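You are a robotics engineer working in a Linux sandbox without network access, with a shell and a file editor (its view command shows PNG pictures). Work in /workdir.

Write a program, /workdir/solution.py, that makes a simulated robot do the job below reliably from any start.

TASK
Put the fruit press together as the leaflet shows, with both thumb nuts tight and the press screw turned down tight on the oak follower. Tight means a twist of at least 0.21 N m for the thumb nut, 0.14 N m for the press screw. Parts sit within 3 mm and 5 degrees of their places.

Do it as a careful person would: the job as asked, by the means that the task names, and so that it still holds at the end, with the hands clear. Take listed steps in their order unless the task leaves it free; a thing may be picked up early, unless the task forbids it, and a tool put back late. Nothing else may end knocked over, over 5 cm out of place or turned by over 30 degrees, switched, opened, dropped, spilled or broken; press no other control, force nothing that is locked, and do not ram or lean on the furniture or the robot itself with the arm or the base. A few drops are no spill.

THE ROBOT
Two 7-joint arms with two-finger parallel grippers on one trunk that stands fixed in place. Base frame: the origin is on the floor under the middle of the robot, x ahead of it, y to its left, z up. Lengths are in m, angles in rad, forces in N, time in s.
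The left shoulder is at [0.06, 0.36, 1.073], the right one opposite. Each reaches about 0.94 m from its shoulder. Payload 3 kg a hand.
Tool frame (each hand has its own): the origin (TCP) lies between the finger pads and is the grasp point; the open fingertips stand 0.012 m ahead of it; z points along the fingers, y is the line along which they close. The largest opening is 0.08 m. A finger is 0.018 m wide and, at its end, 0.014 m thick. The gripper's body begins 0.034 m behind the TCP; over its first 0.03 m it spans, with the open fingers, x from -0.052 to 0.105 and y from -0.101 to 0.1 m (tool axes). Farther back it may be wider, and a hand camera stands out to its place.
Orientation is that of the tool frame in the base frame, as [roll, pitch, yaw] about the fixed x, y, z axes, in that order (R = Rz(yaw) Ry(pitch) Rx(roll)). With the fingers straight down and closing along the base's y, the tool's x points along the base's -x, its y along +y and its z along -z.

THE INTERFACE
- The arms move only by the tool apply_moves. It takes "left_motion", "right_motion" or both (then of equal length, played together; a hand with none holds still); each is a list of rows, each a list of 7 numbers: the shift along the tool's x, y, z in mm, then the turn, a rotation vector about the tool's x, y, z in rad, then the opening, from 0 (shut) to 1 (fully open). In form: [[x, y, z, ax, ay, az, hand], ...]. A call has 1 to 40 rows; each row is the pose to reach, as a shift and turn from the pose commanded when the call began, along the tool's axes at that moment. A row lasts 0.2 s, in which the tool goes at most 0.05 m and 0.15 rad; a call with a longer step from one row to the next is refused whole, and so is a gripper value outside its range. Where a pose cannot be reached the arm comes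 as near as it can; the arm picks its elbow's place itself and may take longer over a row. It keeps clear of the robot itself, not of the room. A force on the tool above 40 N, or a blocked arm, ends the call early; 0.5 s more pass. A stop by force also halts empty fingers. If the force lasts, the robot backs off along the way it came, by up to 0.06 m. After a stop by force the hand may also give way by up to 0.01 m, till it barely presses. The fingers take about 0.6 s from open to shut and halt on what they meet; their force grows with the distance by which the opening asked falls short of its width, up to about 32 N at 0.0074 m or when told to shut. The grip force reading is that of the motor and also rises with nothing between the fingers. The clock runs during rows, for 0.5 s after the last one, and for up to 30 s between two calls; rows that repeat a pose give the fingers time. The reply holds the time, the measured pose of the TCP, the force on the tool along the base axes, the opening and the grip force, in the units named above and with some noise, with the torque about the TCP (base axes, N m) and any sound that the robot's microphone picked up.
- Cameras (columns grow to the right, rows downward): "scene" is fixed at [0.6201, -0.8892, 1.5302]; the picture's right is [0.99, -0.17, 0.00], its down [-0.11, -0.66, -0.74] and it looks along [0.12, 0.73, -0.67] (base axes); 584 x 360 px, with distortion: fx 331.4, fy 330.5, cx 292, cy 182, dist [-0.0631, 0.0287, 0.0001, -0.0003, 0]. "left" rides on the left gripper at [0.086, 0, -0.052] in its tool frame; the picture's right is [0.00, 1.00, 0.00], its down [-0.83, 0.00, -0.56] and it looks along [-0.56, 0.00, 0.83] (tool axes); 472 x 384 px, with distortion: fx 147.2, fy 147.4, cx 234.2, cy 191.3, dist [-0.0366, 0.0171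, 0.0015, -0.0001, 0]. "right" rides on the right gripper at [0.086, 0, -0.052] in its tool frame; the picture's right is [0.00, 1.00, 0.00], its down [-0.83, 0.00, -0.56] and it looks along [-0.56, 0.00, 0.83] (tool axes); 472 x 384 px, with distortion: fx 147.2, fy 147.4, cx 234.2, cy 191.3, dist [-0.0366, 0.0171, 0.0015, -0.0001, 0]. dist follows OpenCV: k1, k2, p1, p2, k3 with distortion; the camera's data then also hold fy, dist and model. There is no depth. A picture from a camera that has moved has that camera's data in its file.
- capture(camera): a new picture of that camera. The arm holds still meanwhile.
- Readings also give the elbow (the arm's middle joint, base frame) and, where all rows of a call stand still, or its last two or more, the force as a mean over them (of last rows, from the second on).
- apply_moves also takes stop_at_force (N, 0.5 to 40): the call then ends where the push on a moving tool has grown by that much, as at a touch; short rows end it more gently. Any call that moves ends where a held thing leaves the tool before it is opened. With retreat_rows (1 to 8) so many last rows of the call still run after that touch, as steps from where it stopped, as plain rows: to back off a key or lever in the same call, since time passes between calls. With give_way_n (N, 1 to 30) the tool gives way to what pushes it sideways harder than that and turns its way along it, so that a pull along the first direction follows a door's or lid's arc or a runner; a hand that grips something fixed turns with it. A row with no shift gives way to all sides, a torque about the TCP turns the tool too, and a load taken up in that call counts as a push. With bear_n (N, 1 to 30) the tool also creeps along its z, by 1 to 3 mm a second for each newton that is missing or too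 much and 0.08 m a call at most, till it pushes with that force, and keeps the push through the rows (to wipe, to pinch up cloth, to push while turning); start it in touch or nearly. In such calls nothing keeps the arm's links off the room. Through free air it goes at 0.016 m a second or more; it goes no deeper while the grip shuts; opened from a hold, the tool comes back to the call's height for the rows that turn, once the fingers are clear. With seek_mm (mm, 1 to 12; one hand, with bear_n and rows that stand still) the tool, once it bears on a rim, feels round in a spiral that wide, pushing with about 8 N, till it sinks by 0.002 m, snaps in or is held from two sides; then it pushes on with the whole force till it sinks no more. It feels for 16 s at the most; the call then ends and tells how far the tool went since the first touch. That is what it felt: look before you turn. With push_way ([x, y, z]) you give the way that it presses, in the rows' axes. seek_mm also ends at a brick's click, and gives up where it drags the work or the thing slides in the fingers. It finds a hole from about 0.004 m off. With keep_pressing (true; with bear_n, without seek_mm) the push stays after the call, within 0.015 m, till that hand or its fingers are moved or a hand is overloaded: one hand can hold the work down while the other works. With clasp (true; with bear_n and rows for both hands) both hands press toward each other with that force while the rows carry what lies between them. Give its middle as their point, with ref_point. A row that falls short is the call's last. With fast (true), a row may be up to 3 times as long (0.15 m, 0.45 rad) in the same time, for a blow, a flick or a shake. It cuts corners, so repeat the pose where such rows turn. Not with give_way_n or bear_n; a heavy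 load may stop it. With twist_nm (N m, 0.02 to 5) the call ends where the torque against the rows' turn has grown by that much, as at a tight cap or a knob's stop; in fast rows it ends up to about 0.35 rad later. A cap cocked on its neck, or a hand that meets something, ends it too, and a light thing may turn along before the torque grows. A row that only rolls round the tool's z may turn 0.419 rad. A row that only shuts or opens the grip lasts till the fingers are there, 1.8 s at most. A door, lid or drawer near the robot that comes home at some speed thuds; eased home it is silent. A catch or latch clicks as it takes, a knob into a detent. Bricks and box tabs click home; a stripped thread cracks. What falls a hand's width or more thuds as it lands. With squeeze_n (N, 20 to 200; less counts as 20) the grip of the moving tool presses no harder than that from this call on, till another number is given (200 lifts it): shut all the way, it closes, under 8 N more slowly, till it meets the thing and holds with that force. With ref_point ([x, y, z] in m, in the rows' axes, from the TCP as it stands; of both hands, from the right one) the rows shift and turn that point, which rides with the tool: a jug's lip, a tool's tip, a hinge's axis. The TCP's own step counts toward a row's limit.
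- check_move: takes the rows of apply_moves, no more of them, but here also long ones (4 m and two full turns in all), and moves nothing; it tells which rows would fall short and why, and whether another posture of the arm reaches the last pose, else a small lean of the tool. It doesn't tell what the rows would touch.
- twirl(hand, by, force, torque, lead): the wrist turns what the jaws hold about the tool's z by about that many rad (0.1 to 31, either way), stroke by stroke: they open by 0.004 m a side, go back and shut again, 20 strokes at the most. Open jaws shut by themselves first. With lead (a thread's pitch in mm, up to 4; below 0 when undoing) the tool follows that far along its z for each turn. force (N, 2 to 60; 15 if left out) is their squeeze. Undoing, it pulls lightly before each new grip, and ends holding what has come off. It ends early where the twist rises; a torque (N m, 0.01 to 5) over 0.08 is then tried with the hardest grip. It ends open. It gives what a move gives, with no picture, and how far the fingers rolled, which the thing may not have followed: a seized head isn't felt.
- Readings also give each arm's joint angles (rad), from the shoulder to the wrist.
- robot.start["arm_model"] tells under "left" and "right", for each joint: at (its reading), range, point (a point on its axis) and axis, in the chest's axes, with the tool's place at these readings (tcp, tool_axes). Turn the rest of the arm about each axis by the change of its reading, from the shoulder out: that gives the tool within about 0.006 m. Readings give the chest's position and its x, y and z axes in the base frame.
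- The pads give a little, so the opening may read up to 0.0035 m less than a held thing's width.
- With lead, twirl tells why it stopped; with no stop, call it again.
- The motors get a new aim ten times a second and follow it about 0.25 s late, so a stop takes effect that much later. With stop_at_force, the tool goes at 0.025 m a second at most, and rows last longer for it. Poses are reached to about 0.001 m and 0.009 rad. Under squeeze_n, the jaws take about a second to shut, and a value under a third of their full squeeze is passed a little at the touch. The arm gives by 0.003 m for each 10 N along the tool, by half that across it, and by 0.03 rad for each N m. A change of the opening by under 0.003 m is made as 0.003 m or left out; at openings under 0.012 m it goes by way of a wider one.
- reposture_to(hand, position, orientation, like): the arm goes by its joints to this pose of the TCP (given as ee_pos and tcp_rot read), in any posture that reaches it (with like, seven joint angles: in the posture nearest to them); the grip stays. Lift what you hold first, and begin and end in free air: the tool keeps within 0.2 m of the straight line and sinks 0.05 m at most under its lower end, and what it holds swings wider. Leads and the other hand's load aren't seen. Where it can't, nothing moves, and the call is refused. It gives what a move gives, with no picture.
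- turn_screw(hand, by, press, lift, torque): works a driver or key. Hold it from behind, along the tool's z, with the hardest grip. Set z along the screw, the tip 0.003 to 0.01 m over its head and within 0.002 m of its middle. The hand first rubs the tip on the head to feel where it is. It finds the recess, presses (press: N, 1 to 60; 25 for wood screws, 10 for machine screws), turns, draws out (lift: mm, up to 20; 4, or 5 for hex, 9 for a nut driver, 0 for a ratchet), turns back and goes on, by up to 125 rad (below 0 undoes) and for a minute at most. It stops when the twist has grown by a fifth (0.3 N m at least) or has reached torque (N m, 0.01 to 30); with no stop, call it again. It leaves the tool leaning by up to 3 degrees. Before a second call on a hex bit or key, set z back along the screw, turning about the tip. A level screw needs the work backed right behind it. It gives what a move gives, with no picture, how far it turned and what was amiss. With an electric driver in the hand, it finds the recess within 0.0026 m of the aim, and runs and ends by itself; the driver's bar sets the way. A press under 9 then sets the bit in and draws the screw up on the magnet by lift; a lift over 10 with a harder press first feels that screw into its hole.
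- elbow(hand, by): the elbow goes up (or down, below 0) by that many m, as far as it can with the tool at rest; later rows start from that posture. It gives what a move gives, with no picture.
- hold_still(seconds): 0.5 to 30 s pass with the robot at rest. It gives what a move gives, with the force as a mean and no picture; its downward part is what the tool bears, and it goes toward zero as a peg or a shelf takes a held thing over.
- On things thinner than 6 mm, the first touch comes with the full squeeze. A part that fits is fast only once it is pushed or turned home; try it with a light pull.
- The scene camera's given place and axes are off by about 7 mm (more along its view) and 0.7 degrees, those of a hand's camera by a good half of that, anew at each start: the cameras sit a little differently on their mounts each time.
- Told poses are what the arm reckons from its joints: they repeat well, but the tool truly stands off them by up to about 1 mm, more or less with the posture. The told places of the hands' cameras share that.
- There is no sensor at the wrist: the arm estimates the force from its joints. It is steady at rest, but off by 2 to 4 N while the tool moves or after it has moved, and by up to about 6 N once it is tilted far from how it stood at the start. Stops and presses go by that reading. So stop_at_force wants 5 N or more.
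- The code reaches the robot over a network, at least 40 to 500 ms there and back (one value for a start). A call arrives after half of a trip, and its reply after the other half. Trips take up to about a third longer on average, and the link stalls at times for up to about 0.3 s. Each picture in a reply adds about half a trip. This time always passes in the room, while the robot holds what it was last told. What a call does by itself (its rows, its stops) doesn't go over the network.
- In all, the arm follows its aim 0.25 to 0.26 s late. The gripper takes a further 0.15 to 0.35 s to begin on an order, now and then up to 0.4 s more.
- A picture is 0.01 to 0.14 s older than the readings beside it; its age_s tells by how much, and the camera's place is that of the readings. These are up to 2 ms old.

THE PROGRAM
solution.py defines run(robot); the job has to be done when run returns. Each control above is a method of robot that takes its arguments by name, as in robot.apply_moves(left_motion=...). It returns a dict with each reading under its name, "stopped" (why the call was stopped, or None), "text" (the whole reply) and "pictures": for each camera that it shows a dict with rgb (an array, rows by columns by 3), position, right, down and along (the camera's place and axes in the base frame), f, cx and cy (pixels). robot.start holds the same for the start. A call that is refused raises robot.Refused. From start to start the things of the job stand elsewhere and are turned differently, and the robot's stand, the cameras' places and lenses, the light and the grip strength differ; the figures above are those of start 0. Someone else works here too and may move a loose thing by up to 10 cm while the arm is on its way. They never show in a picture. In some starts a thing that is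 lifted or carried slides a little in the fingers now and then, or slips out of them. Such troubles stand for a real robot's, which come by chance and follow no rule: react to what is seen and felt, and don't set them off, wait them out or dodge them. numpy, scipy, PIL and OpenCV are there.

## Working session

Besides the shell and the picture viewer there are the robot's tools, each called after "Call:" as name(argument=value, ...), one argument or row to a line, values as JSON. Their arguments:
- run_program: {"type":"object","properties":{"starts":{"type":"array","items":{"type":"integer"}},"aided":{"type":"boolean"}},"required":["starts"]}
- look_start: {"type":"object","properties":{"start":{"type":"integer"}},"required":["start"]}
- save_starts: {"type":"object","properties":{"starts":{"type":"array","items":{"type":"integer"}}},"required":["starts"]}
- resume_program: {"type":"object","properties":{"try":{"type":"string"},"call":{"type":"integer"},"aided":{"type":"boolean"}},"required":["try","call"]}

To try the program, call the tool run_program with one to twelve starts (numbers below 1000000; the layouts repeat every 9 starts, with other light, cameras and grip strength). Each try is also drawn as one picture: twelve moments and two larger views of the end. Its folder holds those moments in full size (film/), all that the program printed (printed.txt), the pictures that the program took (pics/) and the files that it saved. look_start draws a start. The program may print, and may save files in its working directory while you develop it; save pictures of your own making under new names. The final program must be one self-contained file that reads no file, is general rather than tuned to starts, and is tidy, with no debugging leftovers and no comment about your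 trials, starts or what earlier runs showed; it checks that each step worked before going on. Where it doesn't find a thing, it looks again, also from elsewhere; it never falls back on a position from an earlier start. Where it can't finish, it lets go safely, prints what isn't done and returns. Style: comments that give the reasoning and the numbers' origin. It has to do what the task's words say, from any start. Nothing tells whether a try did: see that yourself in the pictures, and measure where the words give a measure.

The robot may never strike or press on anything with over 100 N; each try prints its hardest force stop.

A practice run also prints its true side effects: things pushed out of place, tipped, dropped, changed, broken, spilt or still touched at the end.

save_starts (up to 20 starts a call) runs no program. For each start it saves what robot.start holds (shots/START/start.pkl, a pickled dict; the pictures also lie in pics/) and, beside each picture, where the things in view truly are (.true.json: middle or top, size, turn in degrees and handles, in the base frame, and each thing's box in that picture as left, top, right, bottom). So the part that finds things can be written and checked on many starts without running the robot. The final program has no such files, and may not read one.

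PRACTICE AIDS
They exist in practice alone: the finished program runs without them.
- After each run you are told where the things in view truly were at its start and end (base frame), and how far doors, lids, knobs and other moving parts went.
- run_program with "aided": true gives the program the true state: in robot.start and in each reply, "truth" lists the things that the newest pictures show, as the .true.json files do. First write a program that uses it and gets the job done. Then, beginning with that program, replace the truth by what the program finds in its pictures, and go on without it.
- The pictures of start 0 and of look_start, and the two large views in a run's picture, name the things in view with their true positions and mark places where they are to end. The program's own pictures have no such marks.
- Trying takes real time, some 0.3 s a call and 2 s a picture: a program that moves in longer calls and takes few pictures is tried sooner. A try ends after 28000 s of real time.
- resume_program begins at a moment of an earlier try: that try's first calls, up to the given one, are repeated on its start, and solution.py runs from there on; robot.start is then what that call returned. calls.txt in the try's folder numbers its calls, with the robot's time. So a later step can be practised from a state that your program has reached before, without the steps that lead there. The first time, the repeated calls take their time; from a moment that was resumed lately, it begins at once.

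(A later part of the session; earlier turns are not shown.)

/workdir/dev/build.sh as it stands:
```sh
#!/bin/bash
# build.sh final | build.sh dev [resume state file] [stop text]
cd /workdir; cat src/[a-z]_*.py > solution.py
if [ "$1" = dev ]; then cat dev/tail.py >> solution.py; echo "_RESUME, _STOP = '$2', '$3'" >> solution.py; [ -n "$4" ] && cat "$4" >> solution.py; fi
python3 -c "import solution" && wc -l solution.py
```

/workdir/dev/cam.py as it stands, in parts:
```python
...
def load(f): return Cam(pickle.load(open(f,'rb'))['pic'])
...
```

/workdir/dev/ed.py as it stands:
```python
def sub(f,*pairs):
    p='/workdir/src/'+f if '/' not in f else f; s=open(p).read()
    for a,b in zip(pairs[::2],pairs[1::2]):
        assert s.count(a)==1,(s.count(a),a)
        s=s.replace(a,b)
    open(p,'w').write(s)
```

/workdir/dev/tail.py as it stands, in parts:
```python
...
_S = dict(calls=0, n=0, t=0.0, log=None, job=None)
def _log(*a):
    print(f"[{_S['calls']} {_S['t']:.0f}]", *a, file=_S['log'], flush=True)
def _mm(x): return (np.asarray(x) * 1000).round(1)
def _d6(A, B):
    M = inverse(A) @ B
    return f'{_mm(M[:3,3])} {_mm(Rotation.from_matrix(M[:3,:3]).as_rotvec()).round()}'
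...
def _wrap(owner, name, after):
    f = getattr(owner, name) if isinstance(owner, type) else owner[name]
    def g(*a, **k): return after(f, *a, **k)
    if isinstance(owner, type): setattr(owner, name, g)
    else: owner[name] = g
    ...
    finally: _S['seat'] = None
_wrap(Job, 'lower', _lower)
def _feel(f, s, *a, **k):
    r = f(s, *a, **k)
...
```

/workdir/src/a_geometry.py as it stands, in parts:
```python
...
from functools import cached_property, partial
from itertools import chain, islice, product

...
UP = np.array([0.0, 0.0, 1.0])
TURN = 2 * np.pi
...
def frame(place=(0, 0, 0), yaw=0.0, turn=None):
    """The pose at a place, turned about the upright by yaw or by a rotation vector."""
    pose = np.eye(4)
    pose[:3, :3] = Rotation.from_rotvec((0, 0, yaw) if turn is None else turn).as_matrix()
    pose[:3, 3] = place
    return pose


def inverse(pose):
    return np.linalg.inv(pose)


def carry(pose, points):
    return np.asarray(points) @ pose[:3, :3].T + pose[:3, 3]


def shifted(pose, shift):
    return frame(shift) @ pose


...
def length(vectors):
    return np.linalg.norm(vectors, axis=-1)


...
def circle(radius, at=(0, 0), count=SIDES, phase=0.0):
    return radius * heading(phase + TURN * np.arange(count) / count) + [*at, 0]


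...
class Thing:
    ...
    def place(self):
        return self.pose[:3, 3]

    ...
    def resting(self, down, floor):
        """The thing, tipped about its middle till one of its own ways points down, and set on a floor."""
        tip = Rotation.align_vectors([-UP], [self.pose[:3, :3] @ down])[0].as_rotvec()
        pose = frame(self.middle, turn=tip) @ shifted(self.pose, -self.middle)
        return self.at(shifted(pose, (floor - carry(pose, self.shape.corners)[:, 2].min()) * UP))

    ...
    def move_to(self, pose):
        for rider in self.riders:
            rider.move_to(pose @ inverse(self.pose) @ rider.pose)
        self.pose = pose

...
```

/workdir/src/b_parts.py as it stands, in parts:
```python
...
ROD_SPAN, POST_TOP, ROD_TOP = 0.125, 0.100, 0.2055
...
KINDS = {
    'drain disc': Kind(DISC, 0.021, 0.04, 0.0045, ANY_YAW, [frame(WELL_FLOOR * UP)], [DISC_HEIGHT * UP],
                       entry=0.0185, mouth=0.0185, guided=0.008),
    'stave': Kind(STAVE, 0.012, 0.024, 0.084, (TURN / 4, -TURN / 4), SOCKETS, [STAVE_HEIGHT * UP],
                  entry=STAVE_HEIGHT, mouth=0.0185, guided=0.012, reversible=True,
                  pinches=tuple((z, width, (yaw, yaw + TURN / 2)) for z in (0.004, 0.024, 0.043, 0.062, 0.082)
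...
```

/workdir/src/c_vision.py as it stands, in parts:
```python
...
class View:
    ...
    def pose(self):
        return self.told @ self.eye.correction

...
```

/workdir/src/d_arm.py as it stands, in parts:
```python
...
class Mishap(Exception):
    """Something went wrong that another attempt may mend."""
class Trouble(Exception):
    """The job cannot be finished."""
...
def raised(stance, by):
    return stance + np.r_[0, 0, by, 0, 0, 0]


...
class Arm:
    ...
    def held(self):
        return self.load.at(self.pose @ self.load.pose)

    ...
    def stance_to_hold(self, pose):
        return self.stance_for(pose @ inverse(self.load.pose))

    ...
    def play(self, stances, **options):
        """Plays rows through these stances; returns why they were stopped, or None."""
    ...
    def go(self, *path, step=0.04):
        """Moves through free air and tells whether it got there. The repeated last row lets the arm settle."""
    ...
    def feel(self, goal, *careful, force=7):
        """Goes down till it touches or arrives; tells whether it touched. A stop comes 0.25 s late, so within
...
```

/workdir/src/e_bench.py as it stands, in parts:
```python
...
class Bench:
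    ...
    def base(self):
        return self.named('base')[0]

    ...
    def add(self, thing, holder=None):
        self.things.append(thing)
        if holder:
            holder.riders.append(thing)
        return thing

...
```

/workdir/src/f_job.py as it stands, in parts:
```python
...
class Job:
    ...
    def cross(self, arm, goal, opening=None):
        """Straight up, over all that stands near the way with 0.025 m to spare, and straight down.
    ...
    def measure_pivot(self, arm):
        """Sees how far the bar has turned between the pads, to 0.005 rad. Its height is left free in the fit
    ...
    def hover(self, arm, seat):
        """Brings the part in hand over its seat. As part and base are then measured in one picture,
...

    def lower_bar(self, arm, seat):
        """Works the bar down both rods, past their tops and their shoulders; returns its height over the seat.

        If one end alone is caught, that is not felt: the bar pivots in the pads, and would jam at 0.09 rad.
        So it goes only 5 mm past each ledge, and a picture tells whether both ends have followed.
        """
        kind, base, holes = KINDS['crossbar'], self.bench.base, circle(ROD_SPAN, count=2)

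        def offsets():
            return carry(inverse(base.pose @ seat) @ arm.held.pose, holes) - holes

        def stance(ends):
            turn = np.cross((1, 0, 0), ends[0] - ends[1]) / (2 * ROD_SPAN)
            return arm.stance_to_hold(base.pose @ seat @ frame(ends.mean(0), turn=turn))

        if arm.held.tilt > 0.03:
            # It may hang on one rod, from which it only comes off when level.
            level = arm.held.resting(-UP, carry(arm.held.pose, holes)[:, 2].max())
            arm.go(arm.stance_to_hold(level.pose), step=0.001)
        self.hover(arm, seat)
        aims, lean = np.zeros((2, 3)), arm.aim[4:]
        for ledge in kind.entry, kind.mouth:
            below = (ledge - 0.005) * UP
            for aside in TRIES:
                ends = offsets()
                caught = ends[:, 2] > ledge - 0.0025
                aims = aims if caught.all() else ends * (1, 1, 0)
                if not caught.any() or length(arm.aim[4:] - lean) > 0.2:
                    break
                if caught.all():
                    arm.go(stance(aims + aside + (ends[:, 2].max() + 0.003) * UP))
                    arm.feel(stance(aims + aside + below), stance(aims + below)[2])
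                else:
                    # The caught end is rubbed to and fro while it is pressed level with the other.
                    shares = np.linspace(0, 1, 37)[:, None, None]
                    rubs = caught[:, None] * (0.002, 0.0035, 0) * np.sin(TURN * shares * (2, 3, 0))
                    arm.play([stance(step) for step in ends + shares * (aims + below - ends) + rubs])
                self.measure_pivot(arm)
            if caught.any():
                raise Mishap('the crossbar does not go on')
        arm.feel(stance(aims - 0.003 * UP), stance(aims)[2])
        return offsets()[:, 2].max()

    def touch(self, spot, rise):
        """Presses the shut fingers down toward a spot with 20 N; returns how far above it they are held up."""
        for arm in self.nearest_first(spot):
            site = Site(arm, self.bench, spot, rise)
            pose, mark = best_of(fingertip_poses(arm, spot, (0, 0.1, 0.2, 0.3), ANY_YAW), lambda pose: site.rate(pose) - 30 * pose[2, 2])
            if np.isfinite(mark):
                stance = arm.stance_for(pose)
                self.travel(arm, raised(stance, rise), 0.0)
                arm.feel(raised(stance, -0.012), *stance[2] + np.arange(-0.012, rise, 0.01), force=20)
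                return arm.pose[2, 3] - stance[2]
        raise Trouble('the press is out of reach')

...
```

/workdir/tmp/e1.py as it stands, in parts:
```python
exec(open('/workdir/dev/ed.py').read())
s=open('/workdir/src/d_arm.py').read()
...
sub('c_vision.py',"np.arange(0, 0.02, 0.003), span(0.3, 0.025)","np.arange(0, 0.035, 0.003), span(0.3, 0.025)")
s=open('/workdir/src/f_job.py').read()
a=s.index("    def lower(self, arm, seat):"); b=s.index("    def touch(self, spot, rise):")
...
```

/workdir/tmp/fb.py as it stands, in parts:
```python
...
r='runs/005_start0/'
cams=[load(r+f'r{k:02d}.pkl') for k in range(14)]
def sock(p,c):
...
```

```bash
cd /workdir; export OMP_NUM_THREADS=1; python3 - <<'EOF'
s=open('dev/tail.py').read()
s=s.replace("_wrap(Job, 'lower', _lower)\n","""_wrap(Job, 'lower', _lower); _wrap(Job, 'lower_bar', _lower)
def _pivot(f, s, arm):
    p = arm.load.pose.copy(); f(s, arm); h = circle(ROD_SPAN, count=2)
    _log('pivot', _d6(p, arm.load.pose), 'ends', *_mm(carry(inverse(s.bench.base.pose @ _S['seat']) @ arm.held.pose, h) - h))
_wrap(Job, 'measure_pivot', _pivot)
""")
open('dev/tail.py','w').write(s)
EOF
cat > dev/x4.py <<'EOF'
# lowers the crossbar again and again, with errors put into the base's pose
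def _cb4(f,s,*a):
    f(s,*a)
    if _S.get('err') is not None:
        _S['good']=s.bench.base.pose; e=_S['err']; s.bench.base.move_to(s.bench.base.pose@frame((e[0],e[1],0),e[2])); _S['err']=None
_wrap(Job,'check_base',_cb4)
def _piv4(f,s,arm):
    _S['rounds']=_S.get('rounds',0)+1
    if _S['calls']>300: raise Trouble('cap')
    f(s,arm)
_wrap(Job,'measure_pivot',_piv4)
def _lower4(f,job,arm,seat):
    rng=np.random.default_rng(int(1e6*job.bench.base.place[1])%9999); out=[]
    for k in range(12):
        e=_S['err']=rng.uniform(-1,1,3)*(0.0015,0.0015,0.004)*(k>0); _S['rounds']=0; _log('ERR',_mm(e))
        try: h=f(job,arm,seat)
        except Exception: print(*out,'failed after',_S['rounds']); raise
        job.bench.base.move_to(_S['good']); out.append(f"{_S['rounds']}:{h*1000:.0f}")
        if _S['calls']>230: break
        if k<11: arm.go(raised(arm.aim,0.05-h),step=0.005)
    print(*out); return h
_wrap(Job,'lower_bar',_lower4)
def _init4(f,s,robot):
    f(s,robot); s.steps=[x for x in s.steps if any(k in x[0] for k in ('find the','sleeve','crossbar'))]
_wrap(Job,'__init__',_init4)
EOF
grep -n "lower" dev/x3.py; dev/build.sh dev "" "" dev/x4.py
```

```text
2:_P={'stave':0.3,'drain disc':0.4,'hoop':0.5,'follower':0.6,'sleeve':0.6,'crossbar':0.5,'thumb nut':0.6,'press screw':0.7}
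3:def _lower2(f,job,arm,seat):
27:_wrap(Job,'lower',_lower2)
2148 solution.py
```

Call:
run_program(
  starts=[24,26,32,39,43,28],
)

```text
start 24: the program ran to its end; ended at 417 s after 234 calls; force stops 0; side effects: none; picture: runs/030_start24/film.png
truly, at the start (base frame, m): press base middle [0.773, -0.078, 0.843], turned -95.0 degrees; pierced drain disc middle [0.908, 0.356, 0.748], turned -85.0 degrees; basket stave middle [0.664, 0.262, 0.8], turned -102.0 degrees; basket stave middle [0.651, 0.202, 0.8], turned -102.0 degrees; basket stave middle [0.715, 0.251, 0.8], turned -102.0 degrees; basket stave middle [0.702, 0.191, 0.8], turned -102.0 degrees; basket stave middle [0.766, 0.24, 0.8], turned -102.0 degrees; basket stave middle [0.753, 0.18, 0.8], turned -102.0 degrees; basket stave middle [0.661, -0.289, 0.8], turned -90.0 degrees; basket stave middle [0.66, -0.351, 0.8], turned -90.0 degrees; basket stave middle [0.713, -0.289, 0.8], turned -90.0 degrees; basket stave middle [0.712, -0.351, 0.8], turned -90.0 degrees; basket stave middle [0.765, -0.289, 0.8], turned -90.0 degrees; black hoop middle [0.904, 0.18, 0.75], turned -92.0 degrees; oak follower middle [0.869, -0.316, 0.799], turned -88.0 degrees; red crossbar middle [0.856, -0.448, 0.753], turned -1.0 degrees
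truly, at the end (base frame, m): press base middle [0.674, -0.065, 0.843], turned -93.0 degrees; pierced drain disc middle [0.908, 0.356, 0.748], turned -85.0 degrees; basket stave middle [0.664, 0.262, 0.8], turned -102.0 degrees; basket stave middle [0.651, 0.202, 0.8], turned -102.0 degrees; basket stave middle [0.715, 0.251, 0.8], turned -102.0 degrees; basket stave middle [0.702, 0.191, 0.8], turned -102.0 degrees; basket stave middle [0.766, 0.24, 0.8], turned -102.0 degrees; basket stave middle [0.753, 0.18, 0.8], turned -102.0 degrees; basket stave middle [0.661, -0.289, 0.8], turned -90.0 degrees; basket stave middle [0.66, -0.351, 0.8], turned -90.0 degrees; basket stave middle [0.713, -0.289, 0.8], turned -90.0 degrees; basket stave middle [0.712, -0.351, 0.8], turned -90.0 degrees; basket stave middle [0.765, -0.289, 0.8], turned -90.0 degrees; black hoop middle [0.904, 0.18, 0.75], turned -92.0 degrees; oak follower middle [0.869, -0.316, 0.799], turned -88.0 degrees; red crossbar middle [0.688, -0.066, 0.925], turned -93.0 degrees
6:-0 14:0 2:-0 16:-1 3:-0 2:0 2:0 2:1
calls 234 sim 416.8 real 768

start 26: the program ran to its end; ended at 483 s after 311 calls; force stops 0; side effects: none; picture: runs/030_start26/film.png
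truly, at the start (base frame, m): press base middle [0.807, 0.118, 0.843], turned -78.0 degrees; pierced drain disc middle [0.854, 0.593, 0.748], turned -104.0 degrees; basket stave middle [0.587, 0.35, 0.8], turned -75.0 degrees; basket stave middle [0.603, 0.29, 0.8], turned -75.0 degrees; basket stave middle [0.637, 0.363, 0.8], turned -75.0 degrees; basket stave middle [0.653, 0.303, 0.8], turned -75.0 degrees; basket stave middle [0.688, 0.376, 0.8], turned -75.0 degrees; basket stave middle [0.703, 0.316, 0.8], turned -75.0 degrees; basket stave middle [0.711, -0.115, 0.8], turned -101.0 degrees; basket stave middle [0.698, -0.176, 0.8], turned -101.0 degrees; basket stave middle [0.762, -0.125, 0.8], turned -101.0 degrees; basket stave middle [0.749, -0.186, 0.8], turned -101.0 degrees; basket stave middle [0.813, -0.136, 0.8], turned -101.0 degrees; black hoop middle [0.848, 0.404, 0.75], turned -84.0 degrees; oak follower middle [0.92, -0.119, 0.799], turned -83.0 degrees; red crossbar middle [0.819, -0.279, 0.753], turned 9.0 degrees
truly, at the end (base frame, m): press base middle [0.667, 0.103, 0.843], turned -76.0 degrees; pierced drain disc middle [0.854, 0.593, 0.748], turned -104.0 degrees; basket stave middle [0.587, 0.35, 0.8], turned -75.0 degrees; basket stave middle [0.603, 0.29, 0.8], turned -75.0 degrees; basket stave middle [0.637, 0.363, 0.8], turned -75.0 degrees; basket stave middle [0.653, 0.303, 0.8], turned -75.0 degrees; basket stave middle [0.688, 0.376, 0.8], turned -75.0 degrees; basket stave middle [0.703, 0.316, 0.8], turned -75.0 degrees; basket stave middle [0.711, -0.115, 0.8], turned -101.0 degrees; basket stave middle [0.698, -0.176, 0.8], turned -101.0 degrees; basket stave middle [0.762, -0.125, 0.8], turned -101.0 degrees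; basket stave middle [0.749, -0.186, 0.8], turned -101.0 degrees; basket stave middle [0.813, -0.136, 0.8], turned -101.0 degrees; black hoop middle [0.848, 0.404, 0.75], turned -84.0 degrees; oak follower middle [0.92, -0.119, 0.799], turned -83.0 degrees; red crossbar middle [0.819, -0.28, 0.753], turned 8.0 degrees
4:-0 failed after 44
put in crossbar 1 of 1: the crossbar does not go on
failed after 21
Stopped: cap.
Not done: put in crossbar 1 of 1.
calls 311 sim 482.7 real 792

start 32: the program ran to its end; ended at 466 s after 238 calls; force stops 0; side effects: none; picture: runs/030_start32/film.png
truly, at the start (base frame, m): press base middle [0.779, -0.075, 0.843], turned -103.0 degrees; pierced drain disc middle [0.908, 0.369, 0.748], turned -105.0 degrees; basket stave middle [0.633, 0.207, 0.8], turned -83.0 degrees; basket stave middle [0.64, 0.146, 0.8], turned -83.0 degrees; basket stave middle [0.684, 0.213, 0.8], turned -83.0 degrees; basket stave middle [0.692, 0.152, 0.8], turned -83.0 degrees; basket stave middle [0.736, 0.219, 0.8], turned -83.0 degrees; basket stave middle [0.743, 0.158, 0.8], turned -83.0 degrees; basket stave middle [0.635, -0.312, 0.8], turned -96.0 degrees; basket stave middle [0.628, -0.374, 0.8], turned -96.0 degrees; basket stave middle [0.686, -0.318, 0.8], turned -96.0 degrees; basket stave middle [0.679, -0.38, 0.8], turned -96.0 degrees; basket stave middle [0.738, -0.324, 0.8], turned -96.0 degrees; black hoop middle [0.883, 0.201, 0.75], turned -88.0 degrees; oak follower middle [0.913, -0.334, 0.799], turned -92.0 degrees; red crossbar middle [0.798, -0.454, 0.753], turned -3.0 degrees
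truly, at the end (base frame, m): press base middle [0.67, -0.066, 0.843], turned -106.0 degrees; pierced drain disc middle [0.908, 0.369, 0.748], turned -105.0 degrees; basket stave middle [0.633, 0.207, 0.8], turned -83.0 degrees; basket stave middle [0.64, 0.146, 0.8], turned -83.0 degrees; basket stave middle [0.684, 0.213, 0.8], turned -83.0 degrees; basket stave middle [0.692, 0.152, 0.8], turned -83.0 degrees; basket stave middle [0.736, 0.219, 0.8], turned -83.0 degrees; basket stave middle [0.743, 0.158, 0.8], turned -83.0 degrees; basket stave middle [0.634, -0.312, 0.8], turned -95.0 degrees; basket stave middle [0.628, -0.374, 0.8], turned -95.0 degrees; basket stave middle [0.686, -0.317, 0.8], turned -96.0 degrees; basket stave middle [0.68, -0.379, 0.8], turned -96.0 degrees; basket stave middle [0.738, -0.322, 0.8], turned -95.0 degrees; black hoop middle [0.883, 0.201, 0.75], turned -88.0 degrees; oak follower middle [0.913, -0.334, 0.799], turned -92.0 degrees; red crossbar middle [0.684, -0.071, 0.925], turned 74.0 degrees
failed after 0
put in crossbar 1 of 1: the crossbar slipped out of the fingers
2:-0 3:-0 5:-0 8:-0 8:-0 2:-0 2:-0 4:0
calls 238 sim 465.8 real 711

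start 39: the program ran to its end; ended at 407 s after 219 calls; force stops 0; side effects: none; picture: runs/030_start39/film.png
truly, at the start (base frame, m): press base middle [0.814, -0.129, 0.843], turned -95.0 degrees; pierced drain disc middle [0.942, 0.291, 0.748], turned -99.0 degrees; basket stave middle [0.664, 0.158, 0.8], turned -97.0 degrees; basket stave middle [0.656, 0.096, 0.8], turned -97.0 degrees; basket stave middle [0.715, 0.152, 0.8], turned -97.0 degrees; basket stave middle [0.708, 0.09, 0.8], turned -97.0 degrees; basket stave middle [0.767, 0.146, 0.8], turned -97.0 degrees; basket stave middle [0.76, 0.085, 0.8], turned -97.0 degrees; basket stave middle [0.62, -0.374, 0.8], turned -100.0 degrees; basket stave middle [0.609, -0.435, 0.8], turned -100.0 degrees; basket stave middle [0.671, -0.383, 0.8], turned -100.0 degrees; basket stave middle [0.66, -0.444, 0.8], turned -100.0 degrees; basket stave middle [0.723, -0.392, 0.8], turned -100.0 degrees; black hoop middle [0.897, 0.11, 0.75], turned -97.0 degrees; oak follower middle [0.867, -0.418, 0.799], turned -96.0 degrees; red crossbar middle [0.698, -0.532, 0.753], turned -7.0 degrees
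truly, at the end (base frame, m): press base middle [0.652, -0.107, 0.843], turned -94.0 degrees; pierced drain disc middle [0.942, 0.291, 0.748], turned -99.0 degrees; basket stave middle [0.664, 0.158, 0.8], turned -97.0 degrees; basket stave middle [0.656, 0.096, 0.8], turned -97.0 degrees; basket stave middle [0.715, 0.152, 0.8], turned -97.0 degrees; basket stave middle [0.708, 0.09, 0.8], turned -97.0 degrees; basket stave middle [0.767, 0.146, 0.8], turned -97.0 degrees; basket stave middle [0.76, 0.085, 0.8], turned -97.0 degrees; basket stave middle [0.62, -0.374, 0.8], turned -100.0 degrees; basket stave middle [0.609, -0.435, 0.8], turned -100.0 degrees; basket stave middle [0.671, -0.383, 0.8], turned -100.0 degrees; basket stave middle [0.66, -0.444, 0.8], turned -100.0 degrees; basket stave middle [0.723, -0.392, 0.8], turned -100.0 degrees; black hoop middle [0.897, 0.11, 0.75], turned -97.0 degrees; oak follower middle [0.867, -0.418, 0.799], turned -96.0 degrees; red crossbar middle [0.667, -0.107, 0.925], turned 86.0 degrees
3:1 4:0 2:1 3:0 5:0 2:0 4:0 3:0 4:0 2:0 2:0 2:0
calls 219 sim 406.4 real 726

start 43: the program ran to its end; ended at 423 s after 248 calls; force stops 0; side effects: none; picture: runs/030_start43/film.png
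truly, at the start (base frame, m): press base middle [0.74, -0.011, 0.843], turned -92.0 degrees; pierced drain disc middle [0.892, 0.417, 0.748], turned -84.0 degrees; basket stave middle [0.632, 0.252, 0.8], turned -76.0 degrees; basket stave middle [0.647, 0.191, 0.8], turned -76.0 degrees; basket stave middle [0.683, 0.264, 0.8], turned -76.0 degrees; basket stave middle [0.697, 0.204, 0.8], turned -76.0 degrees; basket stave middle [0.733, 0.276, 0.8], turned -76.0 degrees; basket stave middle [0.748, 0.216, 0.8], turned -76.0 degrees; basket stave middle [0.621, -0.216, 0.8], turned -91.0 degrees; basket stave middle [0.62, -0.278, 0.8], turned -91.0 degrees; basket stave middle [0.673, -0.217, 0.8], turned -91.0 degrees; basket stave middle [0.672, -0.279, 0.8], turned -91.0 degrees; basket stave middle [0.725, -0.218, 0.8], turned -91.0 degrees; black hoop middle [0.922, 0.246, 0.75], turned -82.0 degrees; oak follower middle [0.828, -0.247, 0.799], turned -84.0 degrees; red crossbar middle [0.783, -0.412, 0.753], turned 3.0 degrees
truly, at the end (base frame, m): press base middle [0.66, -0.016, 0.843], turned -94.0 degrees; pierced drain disc middle [0.892, 0.417, 0.748], turned -84.0 degrees; basket stave middle [0.632, 0.252, 0.8], turned -76.0 degrees; basket stave middle [0.647, 0.191, 0.8], turned -76.0 degrees; basket stave middle [0.683, 0.264, 0.8], turned -76.0 degrees; basket stave middle [0.697, 0.204, 0.8], turned -76.0 degrees; basket stave middle [0.733, 0.276, 0.8], turned -76.0 degrees; basket stave middle [0.748, 0.216, 0.8], turned -76.0 degrees; basket stave middle [0.621, -0.216, 0.8], turned -91.0 degrees; basket stave middle [0.62, -0.278, 0.8], turned -91.0 degrees; basket stave middle [0.673, -0.217, 0.8], turned -91.0 degrees; basket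 stave middle [0.672, -0.279, 0.8], turned -91.0 degrees; basket stave middle [0.725, -0.218, 0.8], turned -91.0 degrees; black hoop middle [0.922, 0.246, 0.75], turned -82.0 degrees; oak follower middle [0.828, -0.247, 0.799], turned -84.0 degrees; red crossbar middle [0.675, -0.018, 0.925], turned 86.0 degrees
2:-0 2:0 2:-0 2:-0 2:-0 2:-0 14:-1 2:-1 16:-1 4:-1
calls 248 sim 422.9 real 776

start 28: the program ran to its end; ended at 444 s after 234 calls; force stops 0; side effects: none; picture: runs/030_start28/film.png
truly, at the start (base frame, m): press base middle [0.758, 0.123, 0.843], turned -84.0 degrees; pierced drain disc middle [0.754, 0.598, 0.748], turned -82.0 degrees; basket stave middle [0.567, 0.366, 0.8], turned -59.0 degrees; basket stave middle [0.599, 0.313, 0.8], turned -59.0 degrees; basket stave middle [0.612, 0.393, 0.8], turned -59.0 degrees; basket stave middle [0.644, 0.34, 0.8], turned -59.0 degrees; basket stave middle [0.656, 0.42, 0.8], turned -59.0 degrees; basket stave middle [0.688, 0.367, 0.8], turned -59.0 degrees; basket stave middle [0.696, -0.116, 0.8], turned -74.0 degrees; basket stave middle [0.713, -0.176, 0.8], turned -74.0 degrees; basket stave middle [0.746, -0.102, 0.8], turned -74.0 degrees; basket stave middle [0.763, -0.162, 0.8], turned -74.0 degrees; basket stave middle [0.796, -0.088, 0.8], turned -74.0 degrees; black hoop middle [0.832, 0.403, 0.75], turned -82.0 degrees; oak follower middle [0.912, -0.121, 0.799], turned -79.0 degrees; red crossbar middle [0.882, -0.241, 0.753], turned 5.0 degrees
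truly, at the end (base frame, m): press base middle [0.65, 0.11, 0.843], turned -84.0 degrees; pierced drain disc middle [0.754, 0.598, 0.748], turned -82.0 degrees; basket stave middle [0.567, 0.366, 0.8], turned -59.0 degrees; basket stave middle [0.599, 0.313, 0.8], turned -59.0 degrees; basket stave middle [0.612, 0.393, 0.8], turned -59.0 degrees; basket stave middle [0.644, 0.34, 0.8], turned -59.0 degrees; basket stave middle [0.656, 0.42, 0.8], turned -59.0 degrees; basket stave middle [0.688, 0.367, 0.8], turned -59.0 degrees; basket stave middle [0.696, -0.116, 0.8], turned -74.0 degrees; basket stave middle [0.713, -0.176, 0.8], turned -74.0 degrees; basket stave middle [0.746, -0.102, 0.8], turned -74.0 degrees; basket stave middle [0.763, -0.162, 0.8], turned -74.0 degrees; basket stave middle [0.796, -0.088, 0.8], turned -74.0 degrees; black hoop middle [0.832, 0.403, 0.75], turned -82.0 degrees; oak follower middle [0.912, -0.121, 0.799], turned -79.0 degrees; red crossbar middle [0.665, 0.111, 0.925], turned 96.0 degrees
13:1 4:0 2:0 2:0 12:0 2:0 4:-0
calls 234 sim 443.6 real 760
```

```bash
cd /workdir; grep "ERR\|felt cross\|pivot\|inhand cross\|!!!\|base \[" runs/030_start26/log.txt | sed -n '/inhand cross/,$p' | awk 'NR<=70' | sed 's/  */ /g; s/crossbar//' | cut -c1-110
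```

```text
[67 170] inhand  [0.1 0.3 0.1] [-0. -1. -1.] 0.72
[67 170] base [-2.7 0.1 0. ] [ 0. 0. -0.] 0.35
[69 174] felt  False [ 0.4 -1.2 31.3] [ 2. -13. 3.]
[70 174] pivot [0.1 0. 0. ] [ 0. -10. -0.] ends [ 0.4 -0.9 34.2] [ 0.5 -1.6 28.5]
[72 182] pivot [0.2 0. 0. ] [ 0. -19. -0.] ends [ 0.1 -2.4 32.4] [ 0.2 -1.8 27.4]
[74 190] pivot [0. 0. 0.] [ 0. -2. -0.] ends [ 0.3 -3.9 30.5] [ 0.3 -2.3 29.4]
[76 194] felt  False [ 0.5 -3.6 9.8] [ 6. -4. -4.]
[77 194] pivot [-0. -0. -0.] [-0. 1. 0.] ends [ 0.5 -4.1 10.3] [ 0.5 -3. 9.4]
[78 196] felt  False [ 0.5 -3.6 -0.1] [ 4. 0. -4.]
[79 198] ERR [-0.8 0.1 -3.8]
[81 200] inhand  [0.1 0.1 0.1] [ 0. -0. 1.] 0.35
[81 200] base [-1.5 0. 0. ] [ 0. 0. -0.] 0.42
[83 204] felt  True [ 0.1 -1.3 34.3] [ 6. -2. -1.]
[84 204] pivot [-0. -0. -0.] [-0. 3. 0.] ends [ 0.1 -1.5 34.2] [ 0.1 -1.2 34.4]
[86 206] felt  True [ 0.1 -1.3 34.1] [ 6. 0. -1.]
[87 206] pivot [0. 0. 0.] [ 0. -1. -0.] ends [ 0.1 -1.5 34.2] [ 0.1 -1.2 34. ]
[89 209] felt  True [ 1. -1.1 33.8] [ 6. -1. -1.]
[90 209] pivot [-0. -0. -0.] [-0. 0. 0.] ends [ 1. -1.2 33.9] [ 1. -0.9 33.7]
[92 212] felt  True [-0.8 -1. 34. ] [ 6. -1. -1.]
[93 212] pivot [-0. -0. -0.] [-0. 1. 0.] ends [-0.8 -1.1 34. ] [-0.8 -0.9 34. ]
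[95 214] felt  True [ 0.5 -0.1 33.8] [ 6. -0. -1.]
[96 214] pivot [0. 0. 0.] [ 0. -1. -0.] ends [ 0.5 -0.2 33.9] [ 0.5 0. 33.7]
[98 217] felt  True [-0.1 -1.4 33.8] [ 6. -1. -1.]
[99 217] pivot [-0. -0. -0.] [-0. 1. 0.] ends [-0.1 -1.5 33.7] [-0.1 -1.3 33.9]
[101 220] felt  True [ 1.2 -1.5 33.9] [ 6. 1. -1.]
[102 220] pivot [-0. -0. -0.] [-0. 0. 0.] ends [ 1.2 -1.6 33.8] [ 1.2 -1.4 34. ]
[104 222] felt  True [ 0. -0.7 33.7] [ 6. 1. -1.]
[105 222] pivot [0. 0. 0.] [ 0. -2. -0.] ends [ 0.1 -0.8 33.8] [ 0.1 -0.6 33.6]
[107 226] felt  True [ 2.5 -1.5 33.8] [ 6. -1. -1.]
[108 226] pivot [-0. -0. -0.] [-0. 1. 0.] ends [ 2.5 -1.6 33.8] [ 2.5 -1.4 33.9]
[110 228] felt  True [-1. -1.1 33.9] [ 6. 0. -1.]
[111 228] pivot [-0. -0. -0.] [-0. 0. 0.] ends [-1. -1.2 33.8] [-1. -1. 34.]
[113 231] felt  True [-0.4 -2.1 33.6] [ 6. 1. -1.]
[114 231] pivot [-0. -0. -0.] [-0. 1. 0.] ends [-0.4 -2.3 33.5] [-0.4 -2. 33.8]
[116 234] felt  True [ 2.5 -0.3 33.6] [ 6. 1. -1.]
[117 234] pivot [0. 0. 0.] [ 0. -1. -0.] ends [ 2.5 -0.4 33.6] [ 2.5 -0.2 33.6]
[119 237] felt  True [-0.3 0.2 33.6] [ 6. -0. -1.]
[120 237] pivot [-0. -0. -0.] [-0. 0. 0.] ends [-0.3 0.1 33.6] [-0.3 0.3 33.6]
[122 240] felt  True [ 2.6 -1.9 33.5] [ 6. 0. -1.]
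[123 240] pivot [0. 0. 0.] [ 0. -0. -0.] ends [ 2.6 -2. 33.6] [ 2.6 -1.8 33.5]
[125 244] felt  True [ 4. -0.9 33.6] [ 6. -0. -1.]
[126 244] pivot [-0. -0. -0.] [-0. 1. 0.] ends [ 4. -1. 33.5] [ 4. -0.8 33.7]
[128 246] felt  True [-2.2 -0. 33.5] [-2. -1. -2.]
[129 246] pivot [-0. -0. -0.] [-0. 3. 0.] ends [-2.2 -0.2 33.3] [-2.2 0.2 33.7]
[131 250] felt  True [-1.1 -1.8 33.5] [-2. 2. -2.]
[132 250] pivot [0. 0. 0.] [ 0. -0. -0.] ends [-1.1 -2. 33.4] [-1.1 -1.5 33.6]
[134 252] felt  True [ 1. -1.7 33.4] [-2. 1. -2.]
[135 252] pivot [0. 0. 0.] [ 0. -0. -0.] ends [ 1. -1.9 33.3] [ 1. -1.4 33.5]
[137 255] felt  True [ 1.2 1.4 33.4] [-2. 1. -2.]
[138 255] pivot [0. 0. 0.] [ 0. -1. -0.] ends [ 1.2 1.2 33.4] [ 1.2 1.6 33.5]
[140 258] felt  True [-0.4 1.1 33.4] [-2. 0. -2.]
[141 258] pivot [-0. -0. -0.] [-0. 1. 0.] ends [-0.4 0.8 33.3] [-0.4 1.3 33.6]
[143 261] felt  True [ 2.6 -1.3 33.5] [-2. 1. -2.]
[144 261] pivot [0. 0. 0.] [ 0. -0. -0.] ends [ 2.6 -1.6 33.4] [ 2.6 -1.1 33.6]
[146 264] felt  True [-2.7 -1.9 33.5] [-2. 1. -2.]
[147 264] pivot [0. 0. 0.] [ 0. -0. -0.] ends [-2.7 -2.1 33.5] [-2.7 -1.7 33.5]
[149 267] felt  True [ 3. 0.2 33.3] [-2. 0. -2.]
[150 267] pivot [-0. -0. -0.] [-0. 1. 0.] ends [ 3. -0. 33.1] [ 3. 0.4 33.5]
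[152 270] felt  True [-2.2 0.1 33.5] [-2. 2. -2.]
[153 270] pivot [0. 0. 0.] [ 0. -1. -0.] ends [-2.2 -0.1 33.4] [-2.2 0.3 33.6]
[155 273] felt  True [ 1.1 -2.8 33.5] [-2. 1. -2.]
[156 273] pivot [-0. -0. -0.] [-0. 1. 0.] ends [ 1.1 -3. 33.3] [ 1.1 -2.6 33.7]
[158 276] felt  True [ 1. 1.2 33.2] [-2. 2. -2.]
[159 276] pivot [0. 0. 0.] [ 0. -1. -0.] ends [ 1. 1. 33.2] [ 1. 1.4 33.3]
[161 279] felt  True [ 4.8 -0.9 33.4] [-2. 0. -2.]
[162 279] pivot [-0. -0. -0.] [-0. 1. 0.] ends [ 4.8 -1.1 33.2] [ 4.8 -0.6 33.6]
[164 282] felt  True [-2.3 -0.6 33.4] [-2. 2. -2.]
[165 282] pivot [0. 0. 0.] [ 0. -1. -0.] ends [-2.3 -0.9 33.3] [-2.3 -0.4 33.5]
[167 285] felt  True [-0.9 -2.4 33.5] [-2. 1. -2.]
[168 285] pivot [0. 0. 0.] [ 0. -0. -0.] ends [-0.9 -2.6 33.4] [-0.9 -2.2 33.6]
```

```bash
cd /workdir; for r in 24 43 28; do echo == $r; grep "ERR\|pivot\|inhand cross\|!!!" runs/030_start$r/log.txt | sed 's/  */ /g; s/crossbar//; s/pivot.*ends//; s/\[ /[/g; s/^\[[0-9]* [0-9]*\]//' | cut -c1-70 | head -34 | paste -sd'|' ; done
```

```text
== 24
 ERR [0. 0. -0.]| inhand  [0.9 0.1 0.1] [-0. 0. 1.] 0.76|  [-0.1 0. 29.2] [-0.1 -1.1 28.7]|  [-0.2 -0. 13.4] [-0.2 -1.6 14.3]|  [-0.1 0. 13.5] [-0.1 -1.6 14.4]|  [-0.3 0.1 13.9] [-0.3 -1.5 14.3]|  [-0.4 -0.3 13.6] [-0.4 -1.2 14.1]|  [-0. 0.9 9.5] [-0. -0. 8.5]| ERR [-0.3 -0.3 -3.5]| inhand  [0. -0.1 0.1] [0. -0. -1.] 0.62|  [-0.6 0.4 30.6] [-0.5 -0.3 27.1]|  [-0.6 0.2 14.1] [-0.6 -0.8 13.9]|  [-0.4 0.7 14.2] [-0.4 -0.9 14.1]|  [-0.6 0.5 14.2] [-0.6 -0.5 13.9]|  [-0.4 0.5 13.9] [-0.4 0.1 14. ]|  [-0.5 1. 13.9] [-0.5 0.3 13.9]|  [-0.8 0.3 13.9] [-0.8 -1.1 14. ]|  [-0.4 0.5 13.6] [-0.4 -1.6 13.5]|  [-0.7 0.5 13.9] [-0.7 0.2 13.6]|  [1.5 0.7 14.1] [1.5 0.4 13.8]|  [-0.5 0.2 14. ] [-0.5 0.4 13.9]|  [-0.6 0.4 14.7] [-0.6 -0.4 14.8]|  [0.1 1.6 6.8]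 [0.2 0.6 14. ]|  [-0. 2.1 9.1] [-0. 0.5 10.4]| ERR [0. 1.1 3.4]| inhand  [0.3 0.2 0.1] [0. -0. 2.] 0.58|  [0.7 -0.2 28. ] [0.7 0.4 29.2]|  [1. 0.7 9. ] [1. 0.6 8.8]| ERR [-1.2 1. 3.8]| inhand  [-0. -0.2 0.1] [0. 0. -1.] 0.64|  [0.8 0.4 32.9] [0.8 0.4 33.7]|  [0.6 0.4 32.4] [0.6 0.9 33.4]|  [-0.3 0.6 33.4] [-0.3 1. 34.7]|  [-1.7 -0.4 34.9] [-1.7 0. 33.5]
== 43
 ERR [0. 0. -0.]| inhand  [0.3 0.1 -0. ] [-0. -2. -0.] 0.79|  [-0.1 -0.8 28.9] [-0.1 -0.1 28.7]|  [0.3 -0.8 10.1] [0.4 -0.1 6.8]| ERR [-1.4 -0.8 -3.3]| inhand  [0.2 -0.4 -0. ] [0. -1. 2.] 0.52|  [-0.1 0. 28.9] [-0.1 -0.7 27.8]|  [-0.1 -0.1 8.6] [-0.1 -0.8 8.7]| ERR [-0.1 0. -1.8]| inhand  [0.1 0.3 -0. ] [-0. -2. -1.] 0.53|  [0.1 -0.1 29. ] [0.1 -0.2 28.6]|  [0.2 0.1 11.5] [0.3 0. 5.6]| ERR [-0.5 0.9 -0.1]| inhand  [-0.2 -0.2 -0. ] [0. -1. 2.] 0.5|  [-0.5 -0. 28.8] [-0.5 -0.1 27.8]|  [-0.9 -0.3 9.1] [-0.9 -0.4 8.7]| ERR [-0.1 -0.8 -2.3]| inhand  [-0. 0.2 -0. ] [-0. -1. -1.] 0.48|  [-0.3 0.3 29.2] [-0.3 -0.2 28.3]|  [-0.5 -0.1 8.9] [-0.5 -0.6 9. ]| ERR [-0.3 0. 1.8]| inhand  [0. 0. -0.] [-0. -1. -0.] 0.5|  [0.1 -0.2 29.1] [0.1 0.4 28.4]|  [0.1 -0.5 8.8] [0.1 0.1 8.7]| ERR [-1.3 1.4 0.2]| inhand  [0.2 -0.1 0. ] [0. -1. 0.] 0.52|  [-0.8 -0.4 32.9] [-0.8 -0.4 31.9]|  [0.3 -0.1 34. ] [0.3 -0.1 33.3]|  [1.6 0.2 33.9] [1.6 0.2 33.3]|  [-0.8 -0.4 29.8] [-0.8 -0.4 28.7]|  [-0.6 -0.9 14. ] [-0.6 -0.8 13.8]|  [-0.7 -0.5 13.7] [-0.7 -0.4 13.5]|  [-0.7 -0.9 13.9] [-0.7 -0.8 13.8]|  [-1. -0.7 13.7] [-1. -0.7 13.3]
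== 28
 inhand  [-0. -0.1 0.2] [0. -4. 1.] 0.71| ERR [-0. 0. 0.]| inhand  [0.1 -0.3 -0. ] [0. -2. 1.] 0.77|  [-1.6 -0.9 28.9] [-1.6 -0.4 29.3]|  [-1.8 -1. 14.6] [-1.8 -0.5 15. ]|  [-1.6 -1.3 14.6] [-1.6 -0.8 15. ]|  [-1.7 -1.4 14.6] [-1.7 -0.6 14.9]|  [-1.7 -1.2 14.8] [-1.7 -0.6 14.8]|  [-1.6 -1. 14.6] [-1.6 -0.5 14.6]|  [-1.6 -1.3 14.6] [-1.6 -0.7 14.6]|  [-1.5 -1.2 14.4] [-1.5 -0.7 14.7]|  [-1.6 -1.1 14.4] [-1.6 -0.6 14.6]|  [0.1 -1.1 14.4] [0.1 -0.5 14.2]|  [-1.7 -1.2 15.4] [-1.7 -0.4 14.2]|  [-1.8 -1.1 15.6] [-1.8 -0.6 15.8]|  [0. 0.1 9.4] [0. 0.6 8.8]| ERR [0.5 -1. -0.2]| inhand  [0.1 -0. -0.1] [0. -3. 1.] 0.36|  [-0.5 -0.4 29.3] [-0.5 -0.1 28.4]|  [-0.1 -0.5 14.6] [-0.1 -0.2 14.4]|  [-0.5 0.3 6.2] [-0.3 -0.1 14.4]|  [-0.2 -0.2 8.3] [-0.2 -0.1 7.5]| ERR [-0.8 -1. 3. ]| inhand  [0.3 0.1 -0.1] [-0. -2. -0.] 0.35|  [-0.1 -0.8 29.2] [-0. 0.1 27.8]|  [0.2 -1.1 8.9] [0.2 -0.2 8.5]| ERR [0.8 -1. 4. ]| inhand  [0.3 0.1 0.1] [0. -0. 0.] 0.32|  [0.2 0.1 29.8] [0.2 0.8 27.8]|  [0.3 0.3 6.9] [0.3 0.8 10.5]| ERR [1. 1. 2.8]| inhand  [0.2 0.1 -0.1] [-0. -3. -1.] 0.36|  [0.2 -0.5 32.6] [0.2 0.7 32. ]|  [0.5 -0.6 32.9] [0.5 0.6 32.1]
```

```bash
cd /workdir; export OMP_NUM_THREADS=1; cat > dev/t31.py <<'EOF'
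exec(open('/workdir/dev/vt.py').read())
R=[]
num=lambda s:[float(x) for x in re.findall(r'-?\d+\.?\d*',s)]
for d in sorted(glob.glob('/workdir/runs/0[23][0-9]_*')):
    run=os.path.basename(d)
    if run<'023': continue
    try: L=[l.split('] ',1)[1] for l in open(d+'/log.txt') if '] ' in l]
    except Exception: continue
    k=next((i for i,l in enumerate(L) if l.startswith('inhand crossbar')),None)
    if k is None or not L[k+1].startswith('base'): continue
    ih=num(L[k]); b=num(L[k+1]); fin=None; nb=0
    for l in L[k+2:]:
        if l.startswith('base'): b=list(np.add(b[:6],num(l)[:6])); nb+=1
        if l.startswith(('=====','ERR','!!!')): break
        if l.startswith('felt crossbar'): fin=num(l)
    if fin and abs(fin[2])<1.5: R.append([ih[0],ih[1],b[1],-b[0],fin[0],fin[1]]); print(run[:3]+run[9:],np.round(R[-1],1),end=' | ')
R=np.array(R); print(); print('mean',R.mean(0),'sd',R.std(0)); print('without base corr',(R[:,4:]+R[:,2:4]).mean(0),(R[:,4:]+R[:,2:4]).std(0)); print('without both',(R[:,4:]+R[:,2:4]-R[:,:2]).std(0)); print('without inhand',(R[:,4:]-R[:,:2]).std(0))
EOF
python3 dev/t31.py | sed 's/  */ /g' | tail -c 2800
```

```text
02425 [ 1. -0.1 2.2 0.6 1.6 -0.1] | 02426 [-2.7 -0. -0.5 2. -0.7 -2.1] | 02427 [ 0.2 0.2 0.3 2.3 0.8 -0.9] | 02429 [ 0.4 -0.3 0.6 -0.1 2. -0.3] | 02430 [ 0.2 0.2 1.5 1. 0.2 -0. ] | 02431 [ 0.5 0.2 1.1 -0.7 -0.2 -0.1] | 02432 [ 0.2 0.3 0.4 -1.5 0.2 0.8] | 02534 [ 0.2 0.1 0.2 -0.6 -0.2 0.1] | 02541 [ 0.5 -0.1 1.1 -0.5 0.2 -0.4] | 02744 [ 0. -0.6 -0.3 0.6 0.3 0.6] | 02745 [ 0.4 0.1 0.6 0.2 0.5 -0.3] | 02750 [ 0.5 0.2 0.4 0.1 -0.6 0.2] | 02824 [ 0.7 0.2 -3.7 -1.7 0.4 0.3] | 02825 [ 0.1 -0.1 0.5 0.2 0.3 -0.4] | 02832 [ 0.1 0.1 -0.2 -0.2 -1.4 -0.1] | 02839 [-0.3 -0.1 0.7 1.2 -0.5 -0.4] | 02843 [ 0. -0.1 0.3 -0.1 -0.7 -1. ] | 02848 [-0.4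 -0.2 -0.3 0.5 -0.1 -0.4] | 02932 [ 0.4 0.2 -0.2 -0.3 -0.5 -0.1] | 02943 [ 0.4 -0.1 0.8 -0.3 -0.1 -0.7] | 03024 [ 0.9 0.1 -3.5 -2.2 -0.1 0.5] | 03026 [ 0.1 0.3 0.1 2.7 0.5 -3.6] | 03032 [ 0. -0.1 -0.2 -0.3 -0.1 0.3] | 03039 [-0.5 0. 0.7 0.8 0.9 -0.6] | 03043 [ 0.3 0.1 0.4 -0.2 0.4 -0.3] | 
mean [ 0.128 0.02 0.12 0.14 0.124 -0.36 ] sd [0.6738 0.202 1.248 1.1257 0.7118 0.8768]
without base corr [ 0.244 -0.22 ] [1.5672 0.7746]
without both [1.6245 0.8532]
without inhand [0.8131 0.9308]
```

```bash
cd /workdir; export OMP_NUM_THREADS=1; python3 - <<'EOF'
s=open('src/f_job.py').read()
a=s.index('    def lower_bar(self'); b=s.index('    def touch(self')
s=s[:a]+'''    def lower_bar(self, arm, seat):
        """Works the bar down both rods, past their tops and their shoulders; returns its height over the seat.

        If one end alone is caught, that is not felt: the bar pivots in the pads at 2.4 N, and would jam at
        0.09 rad. So it goes only 5 mm past each ledge, and a picture tells whether both ends have followed.
        """
        kind, base, holes = KINDS['crossbar'], self.bench.base, circle(ROD_SPAN, count=2)

        def offsets():
            return carry(inverse(base.pose @ seat) @ arm.held.pose, holes) - holes

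        def stance(ends):
            turn = np.cross((1, 0, 0), ends[0] - ends[1]) / (2 * ROD_SPAN)
            return arm.stance_to_hold(base.pose @ seat @ frame(ends.mean(0), turn=turn))

        def sink(ledge):
            level = raised(arm.aim, ledge - offsets()[:, 2].mean())
            arm.feel(raised(level, -0.005), level[2])

        if arm.held.tilt > 0.03:
            # It may hang on one rod, from which it only comes off when level.
            level = arm.held.resting(-UP, carry(arm.held.pose, holes)[:, 2].max())
            arm.go(arm.stance_to_hold(level.pose), step=0.001)
        self.hover(arm, seat)
        arm.go(arm.stance_to_hold(shifted(base.pose @ seat, (kind.entry + 0.006) * UP)) - arm.drift)
        lean, shares = arm.aim[4:], np.linspace(0, 1, 41)[1:, None, None]
        for ledge in kind.entry, kind.mouth:
            sink(ledge)
            for rubs in count():
                self.measure_pivot(arm)
                ends = offsets()
                caught, threaded = ends[:, 2] > ledge - 0.0025, ends[:, 2] < kind.entry - 0.0025
                if not caught.any():
                    break
                if rubs == 8 or length(arm.aim[4:] - lean) > 0.2:
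                    raise Mishap('the crossbar does not go on')
                # One end at a time is pressed down and rubbed in a zigzag, of which the joints' friction swallows 1 to 2 mm.
                rubbed = np.arange(2) == rubs % 2 if caught.all() else caught
                goal = np.tile(threaded @ ends / max(threaded.sum(), 1), (2, 1))
                goal[:, 2] = np.where(caught & ~rubbed, ends[:, 2] + 0.005, ledge - 0.005)
                sway = np.where(rubbed[:, None], (0.0025, 0.004, 0), (0.0025, 0, 0)) * self.dice.choice((-1.3, -1, 1, 1.3))
                arm.play([stance(row) for row in ends + shares * (goal - ends) + sway * np.sin(TURN * shares * (1, 5, 0))])
        sink(0)
        return offsets()[:, 2].max()

'''+s[b:]
open('src/f_job.py','w').write(s)
s=open('src/a_geometry.py').read().replace('import chain, islice, product','import chain, count, islice, product'); open('src/a_geometry.py','w').write(s)
EOF
grep -n "\bcount\b" src/*.py | grep -v "count=" | cut -c1-120
```

```text
src/a_geometry.py:9:from itertools import chain, count, islice, product
src/a_geometry.py:65:    return radius * heading(phase + TURN * np.arange(count) / count) + [*at, 0]
src/a_geometry.py:75:    count = max(1, int(length(end - start) / spacing))
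src/a_geometry.py:76:    return start + (np.arange(count)[:, None] + 0.5) / count * (end - start)
src/a_geometry.py:119:        count = 16
src/a_geometry.py:121:        for k in range(count):
src/c_vision.py:207:    count = int(round(half / step))
src/c_vision.py:208:    return step * np.arange(-count, count + 1)
src/c_vision.py:244:            *_, agreement, count = sum(view.evidence([], sample, poses[chunk]) for view in views)
src/c_vision.py:245:            marks[chunk] *= 0.1 + agreement / (count + 0.3 * len(sample))
src/c_vision.py:334:    dice, count, found = np.random.default_rng(0), 20000, []
src/c_vision.py:340:    for tilts in np.zeros(count), dice.normal(TURN / 4, 0.3, count), np.arccos(dice.uniform(-1, 1, c
src/c_vision.py:341:        poses = np.tile(np.eye(4), (count, 1, 1))
src/c_vision.py:342:        poses[:, :3, :3] = Rotation.from_euler('ZYZ', np.insert(dice.uniform(0, TURN, (count, 2)), 1
src/c_vision.py:343:        places = middle + dice.uniform(-half, half, (count, 3))
src/d_arm.py:37:    count = int(np.ceil(max(length(change[:3]) / step, (abs(change[3]) + length(change[4:])) / 0.14, 1))
src/d_arm.py:38:    return [start + change * k / count for k in range(1, count + 1)]
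src/d_arm.py:78:        """Rows count from the pose last commanded, which is kept in aim; after a halt that is the pose 
src/d_arm.py:121:            count = next((k for k, turn in enumerate(turned) if turn > 2.8), len(turned))
src/d_arm.py:122:            moves = [inverse(tool_pose(self.aim)) @ tool_pose(stance) for stance in stances[:count]]
src/d_arm.py:127:            self.aim, stances = stances[count - 1], stances[count:]
src/e_bench.py:121:            if len(self.named(name)) < ON_BENCH.count(name):
src/f_job.py:26:            count = len(kind.seats)
src/f_job.py:28:                self.steps += [(f'{verb} {name} {k + 1} of {count}', partial(step, name, k)) for k in ra
src/f_job.py:441:            for rubs in count():
```

```bash
cd /workdir; export OMP_NUM_THREADS=1; sed -i 's/import chain, count, islice/import chain, islice/' src/a_geometry.py; cat > /tmp/e.py <<'EOF'
exec(open('/workdir/dev/ed.py').read())
sub('f_job.py','for rubs in count():','for rubs_left in range(8, -1, -1):','if rubs == 8 or','if not rubs_left or','== rubs % 2','== rubs_left % 2')
EOF
python3 /tmp/e.py
python3 - <<'EOF'
s=open('/workdir/dev/x4.py').read()
# each repeat starts from the base pose that the first placement had before its hover
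s=s.replace("rng=np.random","first=job.bench.base.pose; rng=np.random").replace("job.bench.base.move_to(_S['good']);","job.bench.base.move_to(first);").replace("_S['calls']>230","_S['calls']>260").replace("range(12)","range(14)").replace("k<11","k<13").replace(">300",">330")
open('/workdir/dev/x4.py','w').write(s)
EOF
dev/build.sh dev "" "" dev/x4.py
```

```text
2150 solution.py
```

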